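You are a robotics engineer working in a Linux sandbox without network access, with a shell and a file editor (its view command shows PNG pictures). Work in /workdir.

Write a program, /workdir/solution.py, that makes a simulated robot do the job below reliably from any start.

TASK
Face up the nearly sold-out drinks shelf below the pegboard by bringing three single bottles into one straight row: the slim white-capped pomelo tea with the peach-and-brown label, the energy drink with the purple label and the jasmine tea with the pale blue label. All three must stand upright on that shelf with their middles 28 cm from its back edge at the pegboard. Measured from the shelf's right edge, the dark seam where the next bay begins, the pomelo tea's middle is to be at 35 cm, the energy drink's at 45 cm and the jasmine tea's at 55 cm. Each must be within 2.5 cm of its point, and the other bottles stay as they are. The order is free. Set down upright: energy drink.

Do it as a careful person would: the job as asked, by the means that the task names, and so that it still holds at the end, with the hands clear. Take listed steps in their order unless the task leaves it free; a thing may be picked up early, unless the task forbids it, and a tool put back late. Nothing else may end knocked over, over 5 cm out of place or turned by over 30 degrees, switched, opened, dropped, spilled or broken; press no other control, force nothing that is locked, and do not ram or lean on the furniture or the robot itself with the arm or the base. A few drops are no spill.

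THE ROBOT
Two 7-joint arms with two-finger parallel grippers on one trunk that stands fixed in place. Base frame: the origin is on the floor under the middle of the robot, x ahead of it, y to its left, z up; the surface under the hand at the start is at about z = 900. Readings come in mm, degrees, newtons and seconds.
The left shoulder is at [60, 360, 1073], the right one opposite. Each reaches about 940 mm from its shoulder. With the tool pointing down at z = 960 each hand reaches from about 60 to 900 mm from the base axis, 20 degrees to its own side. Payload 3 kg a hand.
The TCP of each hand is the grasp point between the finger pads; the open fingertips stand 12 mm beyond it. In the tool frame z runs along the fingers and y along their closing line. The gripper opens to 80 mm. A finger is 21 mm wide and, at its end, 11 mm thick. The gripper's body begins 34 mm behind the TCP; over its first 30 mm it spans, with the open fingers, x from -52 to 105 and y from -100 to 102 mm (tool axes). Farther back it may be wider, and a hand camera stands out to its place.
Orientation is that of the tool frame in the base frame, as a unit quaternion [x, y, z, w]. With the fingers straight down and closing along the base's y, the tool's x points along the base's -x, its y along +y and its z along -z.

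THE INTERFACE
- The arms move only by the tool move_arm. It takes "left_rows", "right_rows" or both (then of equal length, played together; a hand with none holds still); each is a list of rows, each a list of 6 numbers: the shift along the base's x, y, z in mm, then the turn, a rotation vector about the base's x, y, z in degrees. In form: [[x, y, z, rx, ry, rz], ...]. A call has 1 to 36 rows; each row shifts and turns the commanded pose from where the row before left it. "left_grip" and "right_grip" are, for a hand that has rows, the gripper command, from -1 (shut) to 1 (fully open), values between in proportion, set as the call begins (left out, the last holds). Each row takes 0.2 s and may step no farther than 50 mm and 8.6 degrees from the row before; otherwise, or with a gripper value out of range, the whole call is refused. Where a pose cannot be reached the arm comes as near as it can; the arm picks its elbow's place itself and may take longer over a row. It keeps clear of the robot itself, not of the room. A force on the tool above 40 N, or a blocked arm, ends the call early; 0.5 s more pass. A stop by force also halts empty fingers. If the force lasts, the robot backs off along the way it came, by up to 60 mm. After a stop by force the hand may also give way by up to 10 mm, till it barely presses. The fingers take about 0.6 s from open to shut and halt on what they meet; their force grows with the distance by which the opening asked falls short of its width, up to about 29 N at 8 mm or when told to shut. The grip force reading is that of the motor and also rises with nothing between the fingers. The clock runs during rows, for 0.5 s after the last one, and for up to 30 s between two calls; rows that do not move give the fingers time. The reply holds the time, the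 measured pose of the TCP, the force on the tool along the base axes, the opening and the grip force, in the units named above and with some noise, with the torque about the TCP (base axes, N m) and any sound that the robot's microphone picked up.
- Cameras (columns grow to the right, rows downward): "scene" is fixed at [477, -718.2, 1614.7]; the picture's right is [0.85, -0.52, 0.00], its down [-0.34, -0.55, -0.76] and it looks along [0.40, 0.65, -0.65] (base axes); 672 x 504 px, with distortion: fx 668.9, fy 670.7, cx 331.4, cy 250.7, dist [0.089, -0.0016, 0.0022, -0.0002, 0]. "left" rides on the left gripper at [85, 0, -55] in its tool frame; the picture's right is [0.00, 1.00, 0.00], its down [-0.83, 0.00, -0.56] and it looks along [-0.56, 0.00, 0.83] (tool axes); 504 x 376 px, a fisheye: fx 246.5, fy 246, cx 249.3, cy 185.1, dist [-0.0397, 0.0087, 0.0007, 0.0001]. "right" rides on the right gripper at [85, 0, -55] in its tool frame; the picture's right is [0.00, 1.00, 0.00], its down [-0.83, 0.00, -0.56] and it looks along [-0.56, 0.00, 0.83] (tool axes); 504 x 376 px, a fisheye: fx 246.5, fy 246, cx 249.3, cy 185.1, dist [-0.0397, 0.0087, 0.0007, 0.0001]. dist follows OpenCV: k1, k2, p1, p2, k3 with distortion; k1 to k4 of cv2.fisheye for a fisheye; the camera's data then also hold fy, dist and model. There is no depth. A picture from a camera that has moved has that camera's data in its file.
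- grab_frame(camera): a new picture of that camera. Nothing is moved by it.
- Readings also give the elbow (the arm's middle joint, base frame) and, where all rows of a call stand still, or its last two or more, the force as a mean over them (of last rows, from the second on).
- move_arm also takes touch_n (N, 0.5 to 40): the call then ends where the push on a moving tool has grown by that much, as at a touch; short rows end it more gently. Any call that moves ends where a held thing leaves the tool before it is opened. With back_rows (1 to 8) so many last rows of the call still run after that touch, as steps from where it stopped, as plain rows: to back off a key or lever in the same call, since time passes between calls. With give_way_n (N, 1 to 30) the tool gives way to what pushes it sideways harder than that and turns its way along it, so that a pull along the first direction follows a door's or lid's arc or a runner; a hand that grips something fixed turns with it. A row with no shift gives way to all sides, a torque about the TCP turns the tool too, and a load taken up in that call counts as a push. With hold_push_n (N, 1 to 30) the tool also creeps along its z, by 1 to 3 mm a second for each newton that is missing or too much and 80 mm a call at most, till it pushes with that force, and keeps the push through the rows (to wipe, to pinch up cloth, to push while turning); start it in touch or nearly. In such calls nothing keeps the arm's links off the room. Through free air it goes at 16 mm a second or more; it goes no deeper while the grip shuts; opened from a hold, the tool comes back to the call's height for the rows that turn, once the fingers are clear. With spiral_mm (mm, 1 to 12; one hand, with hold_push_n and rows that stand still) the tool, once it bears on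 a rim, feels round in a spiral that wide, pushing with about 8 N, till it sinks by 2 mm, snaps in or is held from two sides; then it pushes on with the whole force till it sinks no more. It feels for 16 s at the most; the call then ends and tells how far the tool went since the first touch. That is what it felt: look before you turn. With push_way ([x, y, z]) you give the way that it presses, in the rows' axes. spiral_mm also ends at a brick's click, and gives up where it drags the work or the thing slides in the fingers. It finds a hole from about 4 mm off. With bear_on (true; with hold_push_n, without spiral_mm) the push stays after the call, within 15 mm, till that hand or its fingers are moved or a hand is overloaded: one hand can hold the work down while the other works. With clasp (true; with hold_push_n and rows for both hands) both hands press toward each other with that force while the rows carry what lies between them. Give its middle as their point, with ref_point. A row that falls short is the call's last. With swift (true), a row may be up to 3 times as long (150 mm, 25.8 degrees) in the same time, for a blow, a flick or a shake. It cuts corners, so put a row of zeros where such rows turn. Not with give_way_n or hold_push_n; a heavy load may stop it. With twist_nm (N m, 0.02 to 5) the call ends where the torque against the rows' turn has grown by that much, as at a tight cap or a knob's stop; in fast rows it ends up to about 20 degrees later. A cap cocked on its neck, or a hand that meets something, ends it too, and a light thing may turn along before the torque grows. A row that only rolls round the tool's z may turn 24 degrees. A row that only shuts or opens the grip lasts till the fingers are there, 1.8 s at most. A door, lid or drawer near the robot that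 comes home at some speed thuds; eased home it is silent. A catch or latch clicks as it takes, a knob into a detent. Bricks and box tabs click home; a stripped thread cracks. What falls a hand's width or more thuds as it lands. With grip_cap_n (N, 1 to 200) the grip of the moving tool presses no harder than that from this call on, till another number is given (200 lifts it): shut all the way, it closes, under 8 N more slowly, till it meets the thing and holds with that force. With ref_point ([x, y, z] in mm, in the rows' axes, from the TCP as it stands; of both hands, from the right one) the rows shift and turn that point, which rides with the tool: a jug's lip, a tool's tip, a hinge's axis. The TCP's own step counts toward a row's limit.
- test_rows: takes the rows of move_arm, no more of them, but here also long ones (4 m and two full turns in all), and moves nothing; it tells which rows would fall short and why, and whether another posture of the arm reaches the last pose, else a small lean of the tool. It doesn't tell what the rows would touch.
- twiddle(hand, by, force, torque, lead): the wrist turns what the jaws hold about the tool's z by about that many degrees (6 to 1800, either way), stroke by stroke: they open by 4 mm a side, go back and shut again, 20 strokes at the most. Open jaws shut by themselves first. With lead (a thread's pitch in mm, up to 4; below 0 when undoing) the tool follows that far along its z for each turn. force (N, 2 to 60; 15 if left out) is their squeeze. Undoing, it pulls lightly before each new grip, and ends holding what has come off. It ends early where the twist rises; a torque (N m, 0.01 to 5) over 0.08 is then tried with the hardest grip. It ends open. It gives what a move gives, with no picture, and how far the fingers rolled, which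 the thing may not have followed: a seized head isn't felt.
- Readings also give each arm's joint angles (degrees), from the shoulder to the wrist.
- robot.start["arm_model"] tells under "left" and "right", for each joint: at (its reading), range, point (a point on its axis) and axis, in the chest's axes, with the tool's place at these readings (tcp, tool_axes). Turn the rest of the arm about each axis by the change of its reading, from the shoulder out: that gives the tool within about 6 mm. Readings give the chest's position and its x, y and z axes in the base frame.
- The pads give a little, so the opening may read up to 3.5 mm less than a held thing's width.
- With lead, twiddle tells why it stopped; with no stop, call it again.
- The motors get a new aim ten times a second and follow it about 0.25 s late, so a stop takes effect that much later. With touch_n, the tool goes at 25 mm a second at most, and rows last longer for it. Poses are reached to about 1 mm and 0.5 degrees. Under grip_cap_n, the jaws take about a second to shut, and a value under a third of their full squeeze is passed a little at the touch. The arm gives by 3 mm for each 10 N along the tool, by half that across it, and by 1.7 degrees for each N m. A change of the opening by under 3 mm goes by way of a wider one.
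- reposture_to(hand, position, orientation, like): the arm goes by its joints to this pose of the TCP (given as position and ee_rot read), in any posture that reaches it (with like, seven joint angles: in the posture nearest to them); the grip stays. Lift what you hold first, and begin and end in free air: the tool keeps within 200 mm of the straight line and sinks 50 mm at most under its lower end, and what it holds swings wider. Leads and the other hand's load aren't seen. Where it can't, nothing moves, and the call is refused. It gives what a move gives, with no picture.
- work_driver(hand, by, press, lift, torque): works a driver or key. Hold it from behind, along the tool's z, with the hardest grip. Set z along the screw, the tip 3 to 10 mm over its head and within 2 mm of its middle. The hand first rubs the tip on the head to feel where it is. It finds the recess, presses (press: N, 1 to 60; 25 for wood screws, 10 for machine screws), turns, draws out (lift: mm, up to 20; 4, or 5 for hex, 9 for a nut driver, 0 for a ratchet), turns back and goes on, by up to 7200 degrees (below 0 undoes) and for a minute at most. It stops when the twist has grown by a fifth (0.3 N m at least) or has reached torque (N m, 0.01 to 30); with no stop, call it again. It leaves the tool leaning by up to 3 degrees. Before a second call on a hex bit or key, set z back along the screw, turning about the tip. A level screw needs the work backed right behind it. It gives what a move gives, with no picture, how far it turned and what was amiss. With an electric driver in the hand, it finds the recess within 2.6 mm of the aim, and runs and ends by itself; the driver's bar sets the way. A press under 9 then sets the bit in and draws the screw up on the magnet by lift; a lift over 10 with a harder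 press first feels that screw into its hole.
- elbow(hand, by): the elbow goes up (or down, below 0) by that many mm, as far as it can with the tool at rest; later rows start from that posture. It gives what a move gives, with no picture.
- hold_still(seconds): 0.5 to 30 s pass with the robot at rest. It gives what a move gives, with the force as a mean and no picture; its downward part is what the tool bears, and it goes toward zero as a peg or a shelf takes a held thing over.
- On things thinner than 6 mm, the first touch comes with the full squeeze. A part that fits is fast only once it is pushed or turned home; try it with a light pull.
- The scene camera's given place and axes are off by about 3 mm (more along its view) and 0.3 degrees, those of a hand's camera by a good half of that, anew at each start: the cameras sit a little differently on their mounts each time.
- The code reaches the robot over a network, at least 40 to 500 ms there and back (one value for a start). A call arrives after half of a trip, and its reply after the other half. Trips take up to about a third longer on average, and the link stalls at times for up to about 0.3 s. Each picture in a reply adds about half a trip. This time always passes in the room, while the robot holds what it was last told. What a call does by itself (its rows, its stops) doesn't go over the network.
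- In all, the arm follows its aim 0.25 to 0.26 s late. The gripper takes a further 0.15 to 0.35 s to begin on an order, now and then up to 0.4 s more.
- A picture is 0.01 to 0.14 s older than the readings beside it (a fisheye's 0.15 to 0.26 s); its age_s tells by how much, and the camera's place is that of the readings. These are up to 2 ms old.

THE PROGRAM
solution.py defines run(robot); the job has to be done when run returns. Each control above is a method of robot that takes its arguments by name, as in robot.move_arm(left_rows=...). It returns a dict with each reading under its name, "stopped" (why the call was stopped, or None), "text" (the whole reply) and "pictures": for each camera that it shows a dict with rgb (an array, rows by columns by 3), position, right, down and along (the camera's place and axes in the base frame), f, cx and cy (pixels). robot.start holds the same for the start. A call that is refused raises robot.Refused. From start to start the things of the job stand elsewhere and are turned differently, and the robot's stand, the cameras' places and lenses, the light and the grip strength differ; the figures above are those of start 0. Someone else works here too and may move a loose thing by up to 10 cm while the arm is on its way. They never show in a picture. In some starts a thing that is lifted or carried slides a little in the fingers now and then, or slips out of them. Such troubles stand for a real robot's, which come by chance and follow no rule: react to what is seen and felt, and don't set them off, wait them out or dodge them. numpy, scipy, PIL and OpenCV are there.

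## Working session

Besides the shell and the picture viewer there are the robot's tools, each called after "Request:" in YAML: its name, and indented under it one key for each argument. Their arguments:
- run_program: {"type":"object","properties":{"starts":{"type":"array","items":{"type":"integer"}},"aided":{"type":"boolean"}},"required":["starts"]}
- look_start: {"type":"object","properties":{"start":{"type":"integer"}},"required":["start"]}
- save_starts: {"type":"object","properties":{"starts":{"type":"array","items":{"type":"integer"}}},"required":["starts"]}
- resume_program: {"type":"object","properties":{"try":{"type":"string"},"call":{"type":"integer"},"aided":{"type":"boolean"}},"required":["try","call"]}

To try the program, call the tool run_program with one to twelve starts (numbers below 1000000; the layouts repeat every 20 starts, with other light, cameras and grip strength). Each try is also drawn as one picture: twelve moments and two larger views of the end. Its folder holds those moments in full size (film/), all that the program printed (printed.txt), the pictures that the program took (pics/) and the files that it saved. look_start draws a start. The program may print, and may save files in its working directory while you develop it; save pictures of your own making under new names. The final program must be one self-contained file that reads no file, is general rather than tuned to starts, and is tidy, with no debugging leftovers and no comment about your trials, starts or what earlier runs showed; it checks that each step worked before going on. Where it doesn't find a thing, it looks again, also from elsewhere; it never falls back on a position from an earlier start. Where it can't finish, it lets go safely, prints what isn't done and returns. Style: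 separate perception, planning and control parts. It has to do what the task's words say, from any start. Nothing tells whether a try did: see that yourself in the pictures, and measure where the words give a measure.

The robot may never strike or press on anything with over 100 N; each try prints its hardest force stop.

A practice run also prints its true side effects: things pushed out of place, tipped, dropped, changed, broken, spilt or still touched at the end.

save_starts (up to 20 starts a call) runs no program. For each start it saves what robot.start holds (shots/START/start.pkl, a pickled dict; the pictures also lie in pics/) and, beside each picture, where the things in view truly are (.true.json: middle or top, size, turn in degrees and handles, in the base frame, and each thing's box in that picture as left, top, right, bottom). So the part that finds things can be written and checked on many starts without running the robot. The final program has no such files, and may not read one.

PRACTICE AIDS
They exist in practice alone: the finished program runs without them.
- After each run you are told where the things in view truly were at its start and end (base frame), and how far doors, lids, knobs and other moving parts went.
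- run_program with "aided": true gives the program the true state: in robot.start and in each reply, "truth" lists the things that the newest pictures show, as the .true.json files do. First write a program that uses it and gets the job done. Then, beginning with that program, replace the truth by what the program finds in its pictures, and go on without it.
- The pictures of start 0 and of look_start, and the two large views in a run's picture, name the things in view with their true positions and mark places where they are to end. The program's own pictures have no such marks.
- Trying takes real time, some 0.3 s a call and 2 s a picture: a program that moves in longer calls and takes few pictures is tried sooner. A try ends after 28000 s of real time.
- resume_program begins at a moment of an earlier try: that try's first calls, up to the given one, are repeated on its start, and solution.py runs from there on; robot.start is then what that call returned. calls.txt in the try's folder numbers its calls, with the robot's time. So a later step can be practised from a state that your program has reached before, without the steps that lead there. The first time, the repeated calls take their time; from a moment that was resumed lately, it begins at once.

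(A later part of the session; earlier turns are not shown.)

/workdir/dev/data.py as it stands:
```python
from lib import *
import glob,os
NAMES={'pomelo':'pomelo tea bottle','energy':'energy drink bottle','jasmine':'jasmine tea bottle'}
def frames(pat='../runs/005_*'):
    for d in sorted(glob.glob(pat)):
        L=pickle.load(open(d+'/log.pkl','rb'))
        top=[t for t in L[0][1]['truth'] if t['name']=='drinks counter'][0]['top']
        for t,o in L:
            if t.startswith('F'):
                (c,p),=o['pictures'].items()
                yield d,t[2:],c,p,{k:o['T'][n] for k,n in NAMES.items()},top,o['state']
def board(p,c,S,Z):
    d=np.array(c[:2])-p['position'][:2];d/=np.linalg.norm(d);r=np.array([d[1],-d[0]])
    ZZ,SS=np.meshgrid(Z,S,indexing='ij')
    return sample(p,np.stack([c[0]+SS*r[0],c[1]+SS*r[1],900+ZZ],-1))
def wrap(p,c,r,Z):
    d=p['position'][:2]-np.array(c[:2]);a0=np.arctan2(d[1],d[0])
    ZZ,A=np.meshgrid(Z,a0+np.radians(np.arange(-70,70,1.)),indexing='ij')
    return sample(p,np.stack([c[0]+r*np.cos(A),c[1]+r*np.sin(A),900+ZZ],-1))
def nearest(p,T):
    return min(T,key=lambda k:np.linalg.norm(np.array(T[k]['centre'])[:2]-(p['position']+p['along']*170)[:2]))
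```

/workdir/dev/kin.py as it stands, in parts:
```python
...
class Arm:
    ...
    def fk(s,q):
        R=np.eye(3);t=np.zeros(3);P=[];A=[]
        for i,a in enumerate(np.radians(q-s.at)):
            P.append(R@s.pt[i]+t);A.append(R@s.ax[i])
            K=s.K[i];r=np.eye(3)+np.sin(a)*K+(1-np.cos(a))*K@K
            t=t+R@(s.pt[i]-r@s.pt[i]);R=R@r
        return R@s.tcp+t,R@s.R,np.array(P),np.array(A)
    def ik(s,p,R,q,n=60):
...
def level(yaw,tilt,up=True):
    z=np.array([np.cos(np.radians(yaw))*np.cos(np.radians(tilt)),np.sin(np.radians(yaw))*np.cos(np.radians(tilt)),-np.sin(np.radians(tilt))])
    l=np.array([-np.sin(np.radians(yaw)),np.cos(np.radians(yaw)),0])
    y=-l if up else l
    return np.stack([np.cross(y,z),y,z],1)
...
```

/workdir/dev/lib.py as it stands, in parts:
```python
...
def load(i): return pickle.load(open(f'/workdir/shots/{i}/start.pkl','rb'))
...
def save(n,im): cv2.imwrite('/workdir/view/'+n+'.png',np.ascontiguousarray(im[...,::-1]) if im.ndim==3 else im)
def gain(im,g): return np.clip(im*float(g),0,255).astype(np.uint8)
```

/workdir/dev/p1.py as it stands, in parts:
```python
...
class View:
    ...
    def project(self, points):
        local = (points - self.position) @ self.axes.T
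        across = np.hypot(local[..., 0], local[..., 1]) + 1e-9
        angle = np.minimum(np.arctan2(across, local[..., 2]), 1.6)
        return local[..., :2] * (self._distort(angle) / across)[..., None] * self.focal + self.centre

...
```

View /workdir/view/a.png

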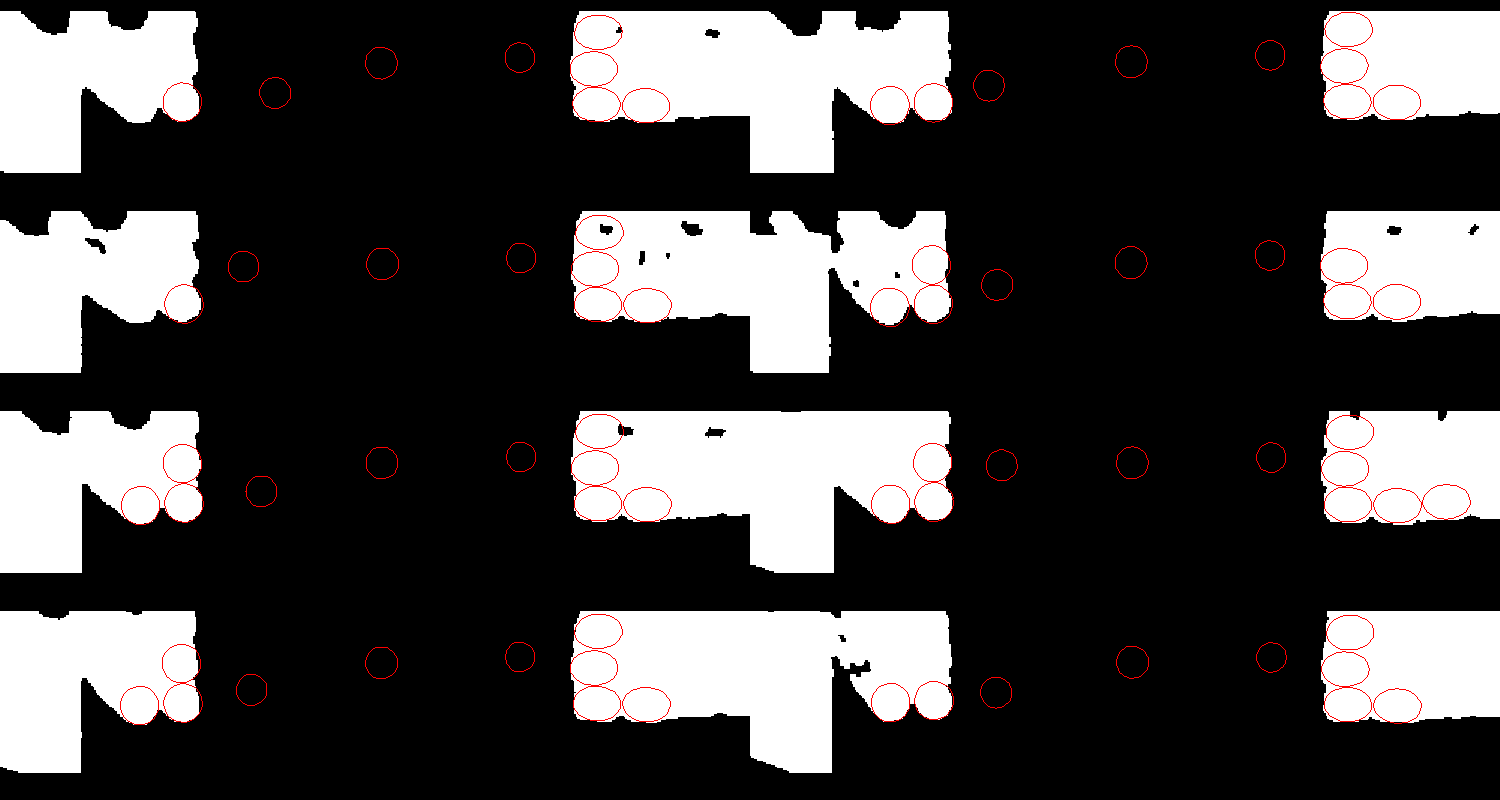

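```bash
cd /workdir/dev; cat > c5.py <<'E'
from data import *
from kin import Arm
np.set_printoptions(precision=1,suppress=True,linewidth=200)
m=load(0)['arm_model']
for h in m: print(h,m[h]['range']);print(np.array(m[h]['point']));print(np.array(m[h]['axis']))
def balls(a,q,sg):
    t,R,P,A=a.fk(np.array(q));z=R[:,2]
    B=[(t-z*d,50) for d in(110,150,190,230,270)]
    B+=[(P[5],55),(P[3],65)]+[(P[3]+(P[5]-P[3])*s,58) for s in(.25,.5,.75)]
    return B,[(P[5]+A[5]*85*s,48) for s in(1,-1)],P,A
tiles=[]
items=[(p,st) for d,t,c,p,T,top,st in frames() if c=='scene'][:3]
s=load(4);items.append((s['pictures']['scene'],s))
for p,st in items:
    im=cv2.resize(gain(p['rgb'],1.2),None,fx=1.15,fy=1.15)
    for h in m:
        B,S2,P,A=balls(Arm(m[h]),st[h+'_joint angles'],1)
        for (c,r),col in [(b,(255,255,0)) for b in B]+[(S2[0],(255,0,0)),(S2[1],(0,0,255))]:
            uv,ok=project(p,c)
            if ok: cv2.circle(im,tuple(int(x*1.15) for x in uv),int(1.15*r*p['f']/((c-p['position'])@p['along'])),col,1)
    tiles.append(im)
print(P,A)
save('a',np.vstack([np.hstack(tiles[:2]),np.hstack(tiles[2:])]))
E
python3 c5.py
```

```text
left [[-164.0, 164.0], [-99.0, 99.0], [-164.0, 164.0], [6.0, 174.0], [-164.0, 164.0], [-33.0, 179.0], [-209.0, 119.0]]
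[[ 60.  360.    0. ]
 [ 60.  360.    0. ]
 [138.9 338.4 305.2]
 [214.1 311.9 283.9]
 [585.  182.9 278.2]
 [585.  182.9 278.2]
 [668.  153.6 171.2]]
[[ 0.   0.  -1. ]
 [ 0.3  1.   0. ]
 [-0.2  0.1 -1. ]
 [ 0.3  0.9 -0. ]
 [-0.9  0.3  0.2]
 [ 0.3  0.9  0. ]
 [ 0.   0.   1. ]]
right [[-164.0, 164.0], [-99.0, 99.0], [-164.0, 164.0], [6.0, 174.0], [-164.0, 164.0], [-33.0, 179.0], [-209.0, 119.0]]
[[  60.  -360.     0. ]
 [  60.  -360.     0. ]
 [ -68.3 -349.9  288.6]
 [   6.7 -357.1  322.2]
 [ 397.4 -393.3  303.4]
 [ 397.4 -393.3  303.4]
 [ 485.  -401.2  196.4]]
[[ 0.   0.   1. ]
 [ 0.1  1.   0. ]
 [-0.4  0.   0.9]
 [ 0.1  1.   0. ]
 [ 1.  -0.1 -0.3]
 [ 0.1  1.   0. ]
 [ 0.   0.  -1. ]]
[[  60.  -360.  1073. ]
 [  60.  -360.  1073. ]
 [ -39.3 -270.6 1359.4]
 [  12.7 -324.4 1394.2]
 [ 288.3 -600.9 1350.3]
 [ 288.3 -600.9 1350.3]
 [ 350.9 -662.8 1243.4]] [[ 0.   0.   1. ]
 [ 0.7  0.7  0. ]
 [-0.3  0.3  0.9]
 [ 0.7  0.7  0. ]
 [ 0.7 -0.7 -0.3]
 [ 0.7  0.7  0. ]
 [ 0.  -0.  -1. ]]
```

View /workdir/view/a.png

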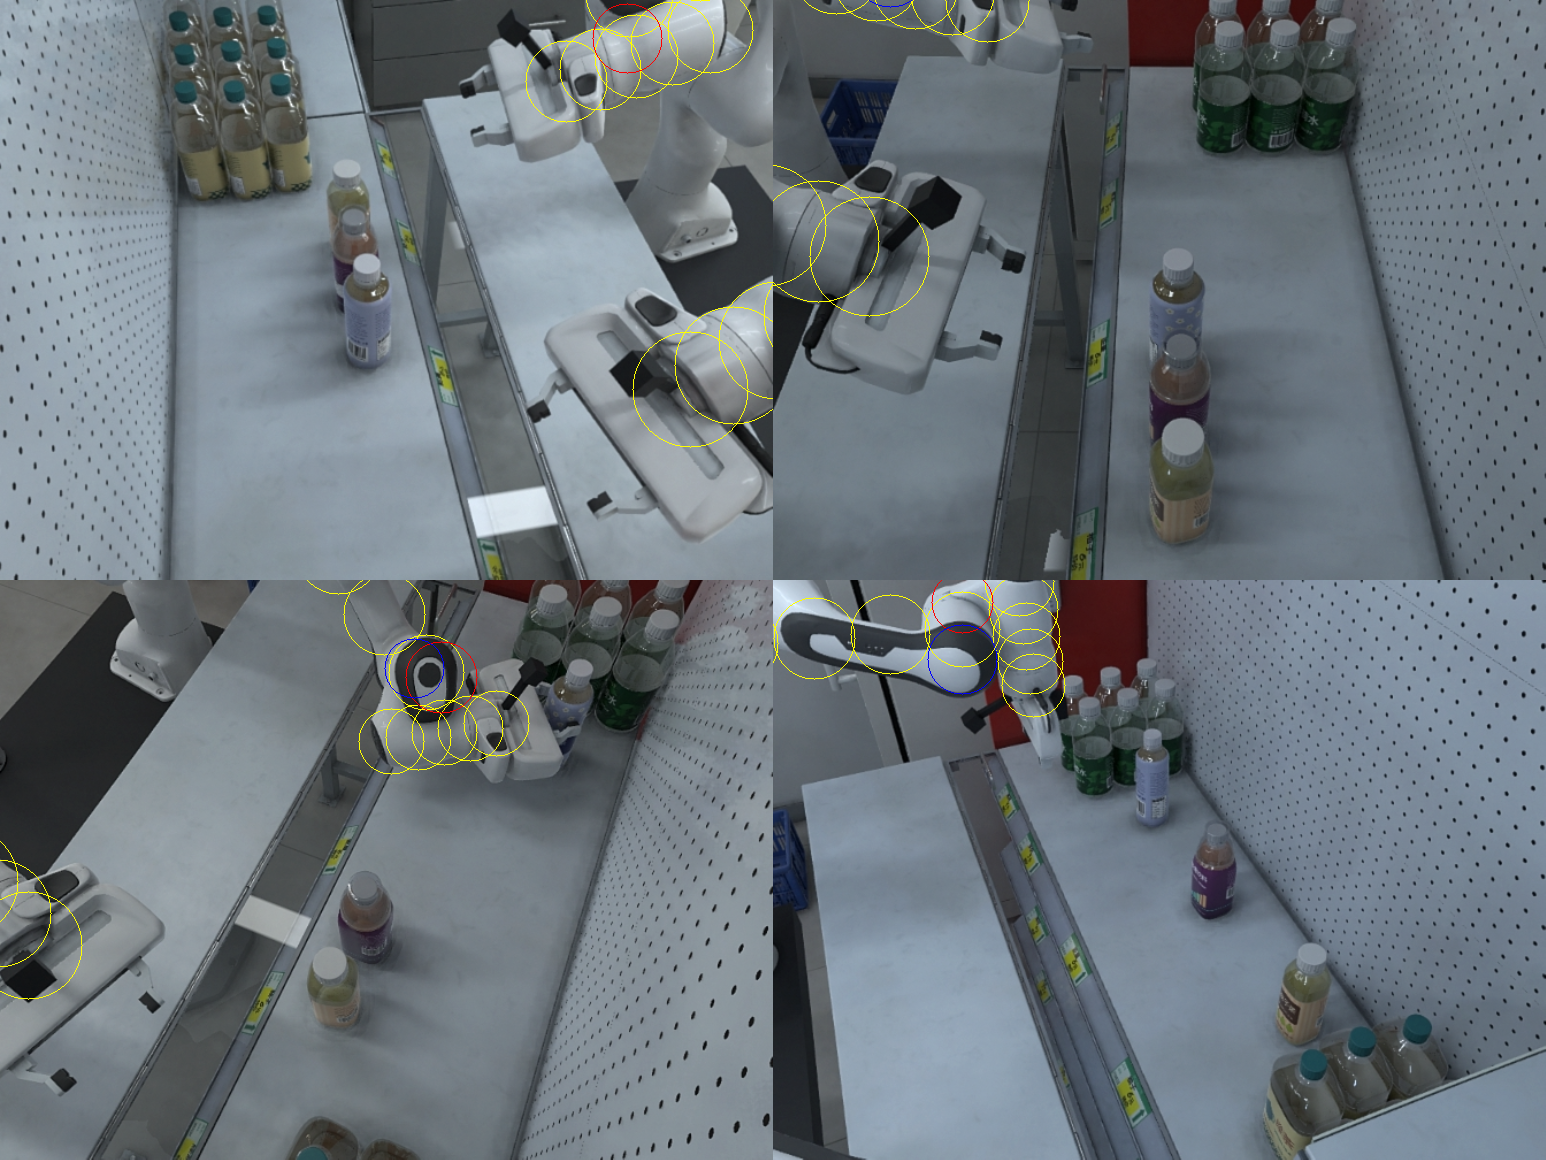

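```bash
cd /workdir/dev; python3 - <<'E'
from data import *
from kin import *
np.set_printoptions(precision=0,suppress=True,linewidth=200)
L=pickle.load(open('../runs/005_start14/log.pkl','rb'))
seen=set()
for t,o in L:
    if t in('shut','down','weigh') and t not in seen:
        seen.add(t);print(t,list(o),o['stopped']);print(o['text'][:900]);print({k:v for k,v in o.items() if 'force' in k})
m=load(0)['arm_model']
for h,like,P in(('right',[0,-25,0,148,-105,25,-55],[(480,-340,1220,-20,25),(480,-340,1220,-10,25),(500,-340,1220,-15,25),(500,-110,1220,0,25),(500,-110,1220,10,25),(500,-500,1220,-30,25),(560,-200,1300,0,45)]),('left',[10,-25,10,148,-105,25,-55],[(480,340,1220,20,25),(480,320,1220,10,25),(500,320,1220,10,25),(500,110,1220,0,25),(500,110,1220,-10,25)])):
    for p in P:
        a=Arm(m[h]);q=a.ik(np.array(p[:3],float),level(*p[3:]),like);print(h,p,q,q is not None and a.fk(q)[2][[3,5]].ravel())
E
```

```text
shut ['stopped', 'text', 'time_s', 'left_position', 'left_ee_rot', 'left_wrist_force', 'left_mean force', 'left_ft_torque', 'left_finger_gap', 'left_finger_force', 'left_joint angles', 'left_elbow', 'right_position', 'right_ee_rot', 'right_wrist_force', 'right_mean force', 'right_ft_torque', 'right_finger_gap', 'right_finger_force', 'right_joint angles', 'right_elbow', "right joints allow a turn about the tool's z of", 'chest position', 'chest axes', 'truth', 'pictures'] None
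time_s: 24.7
left_position: [539.8, 250.3, 1190.2]
left_ee_rot: [0.812, 0.108, 0.569, -0.076]
left_wrist_force: [-0.7, -0.4, 0.2]
left_mean force: [-0.04, -0.06, -0.03]
left_ft_torque: [-0.03, 0.02, 0.01]
left_finger_gap: 79.9
left_finger_force: 0.2
left_joint angles: [-0.2, -31.4, 12.7, 146.9, -94.2, 21.7, -69.5]
left_elbow: [-35.8, 344.2, 1387.9]
right_position: [831.9, -246.2, 996.6]
right_ee_rot: [0.684, -0.183, 0.682, 0.183]
right_wrist_force: [1.0, -0.1, 0.3]
right_mean force: [-0.26, -0.02, 0.06]
right_ft_torque: [0.0, -0.02, -0.01]
right_finger_gap: 63.5
right_finger_force: 22.7
right_joint angles: [5.9, 38.0, 13.3, 97.2, -127.7, 65.0, -40.3]
right_elbow: [313.1, -316.7, 1272.1]
right joints allow a turn about the tool's z of: [180.0, -170.0]
chest position: [-0.0, -0.1, 1073.0]
chest axes: [[1.0, 0.0, 0.0], [0.0, 1.0, 0.0], [0.0, 0.0, 1.0]]
{'left_wrist_force': [-0.7, -0.4, 0.2], 'left_mean force': [-0.04, -0.06, -0.03], 'left_finger_force': 0.2, 'right_wrist_force': [1.0, -0.1, 0.3], 'right_mean force': [-0.26, -0.02, 0.06], 'right_finger_force': 22.7}
down ['stopped', 'text', 'time_s', 'left_position', 'left_ee_rot', 'left_wrist_force', 'left_ft_torque', 'left_finger_gap', 'left_finger_force', 'left_joint angles', 'left_elbow', 'right_position', 'right_ee_rot', 'right_wrist_force', 'right_ft_torque', 'right_finger_gap', 'right_finger_force', 'right_joint angles', 'right_elbow', "right joints allow a turn about the tool's z of", 'chest position', 'chest axes', 'stopped in row 9 (right hand)', 'truth', 'pictures'] stopped in row 9 (right hand): the force on the tool changed by as much as was asked; the commanded pose now lies on the row's line, as far along as the tool got
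time_s: 35.3
left_position: [539.9, 250.2, 1190.2]
left_ee_rot: [0.812, 0.108, 0.569, -0.076]
left_wrist_force: [-1.0, 0.8, -0.1]
left_ft_torque: [0.0, -0.02, -0.02]
left_finger_gap: 79.9
left_finger_force: 0.0
left_joint angles: [-0.2, -31.4, 12.7, 146.9, -94.2, 21.7, -69.5]
left_elbow: [-35.8, 344.2, 1387.9]
right_position: [666.7, -209.0, 996.7]
right_ee_rot: [0.696, -0.124, 0.697, 0.123]
right_wrist_force: [-0.3, 0.1, -4.0]
right_ft_torque: [-0.02, 0.04, 0.03]
right_finger_gap: 63.5
right_finger_force: 23.3
right_joint angles: [10.3, 16.1, 15.2, 132.1, -131.6, 70.5, -26.5]
right_elbow: [218.6, -307.2, 1353.9]
right joints allow a turn about the tool's z of: [150.0, -180.0]
chest position: [0.1, -0.1, 1073.0]
chest axes: [[1.0, 0.0, -0.0001], [0.0, 1.0, 0.0], [0.0001, 0.0, 1.0]]
stopped in row 9 (right hand): the force on the tool changed by as much as was asked; the commanded pose no
{'left_wrist_force': [-1.0, 0.8, -0.1], 'left_finger_force': 0.0, 'right_wrist_force': [-0.3, 0.1, -4.0], 'right_finger_force': 23.3}
weigh ['stopped', 'text', 'time_s', 'left_position', 'left_ee_rot', 'left_wrist_force', 'left_mean force', 'left_ft_torque', 'left_finger_gap', 'left_finger_force', 'left_joint angles', 'left_elbow', 'right_position', 'right_ee_rot', 'right_wrist_force', 'right_mean force', 'right_ft_torque', 'right_finger_gap', 'right_finger_force', 'right_joint angles', 'right_elbow', 'chest position', 'chest axes', 'truth', 'pictures'] None
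time_s: 91.0
left_position: [815.9, 302.3, 1016.6]
left_ee_rot: [0.674, 0.214, 0.675, -0.211]
left_wrist_force: [1.6, -0.4, 2.6]
left_mean force: [0.14, 0.2, 2.54]
left_ft_torque: [-0.07, 0.08, 0.01]
left_finger_gap: 59.1
left_finger_force: 22.5
left_joint angles: [-2.5, 33.7, 18.8, 102.8, -127.6, 68.0, -41.1]
left_elbow: [299.0, 343.7, 1291.5]
right_position: [540.4, -381.0, 1187.7]
right_ee_rot: [0.805, -0.142, 0.567, 0.1]
right_wrist_force: [0.4, -0.7, 0.1]
right_mean force: [-0.33, 0.01, 0.31]
right_ft_torque: [0.0, -0.02, 0.0]
right_finger_gap: 79.6
right_finger_force: 0.2
right_joint angles: [3.6, -32.6, -8.4, 148.2, -110.7, 18.2, -67.1]
right_elbow: [-40.1, -379.5, 1383.1]
chest position: [-0.1, -0.1, 1073.0]
chest axes: [[1.0, 0.0, 0.0001], [0.0, 1.0, 0.0], [-0.0001, 0.0, 1.0]]
{'left_wrist_force': [1.6, -0.4, 2.6], 'left_mean force': [0.14, 0.2, 2.54], 'left_finger_force': 22.5, 'right_wrist_force': [0.4, -0.7, 0.1], 'right_mean force': [-0.33, 0.01, 0.31], 'right_finger_force': 0.2}
right (480, -340, 1220, -20, 25) [   2.  -48.   -0.  158.  -71.   21. -101.] [-122. -366. 1344.  268. -355. 1293.]
right (480, -340, 1220, -10, 25) [   0.  -48.   -5.  160.  -70.    8. -111.] [-119. -369. 1346.  268. -386. 1279.]
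right (500, -340, 1220, -15, 25) [   0.  -43.   -2.  155.  -75.   13. -101.] [ -97. -364. 1359.  290. -373. 1293.]
right (500, -110, 1220, 0, 25) [ 14. -31.  15. 144. -73.  22. -89.] [ -35. -363. 1385.  313. -198. 1308.]
right (500, -110, 1220, 10, 25) [ 13. -30.  10. 144. -78.   9. -93.] [ -30. -367. 1387.  329. -229. 1304.]
right (500, -500, 1220, -30, 25) [-11. -39. -12. 151. -85.  11. -98.] [ -74. -351. 1370.  289. -479. 1296.]
right (560, -200, 1300, 0, 45) [  32.  -28.  -10.  128.  -32.   40. -141.] [   5. -412. 1391.  365. -256. 1398.]
left (480, 340, 1220, 20, 25) [   4.  -48.   -2.  158.  -73.   22. -100.] [-121.  373. 1344.  268.  355. 1294.]
left (480, 320, 1220, 10, 25) [   4.  -48.   -5.  159.  -72.   12. -106.] [-118.  379. 1346.  270.  369. 1285.]
left (500, 320, 1220, 10, 25) [   1.  -43.   -3.  155.  -75.   10. -103.] [ -94.  368. 1361.  292.  371. 1290.]
left (500, 110, 1220, 0, 25) [ 16. -31.  13. 143. -73.  22. -89.] [ -33.  366. 1386.  313.  198. 1309.]
left (500, 110, 1220, -10, 25) [ 14. -30.  10. 144. -78.   9. -92.] [ -29.  368. 1387.  329.  229. 1304.]
```

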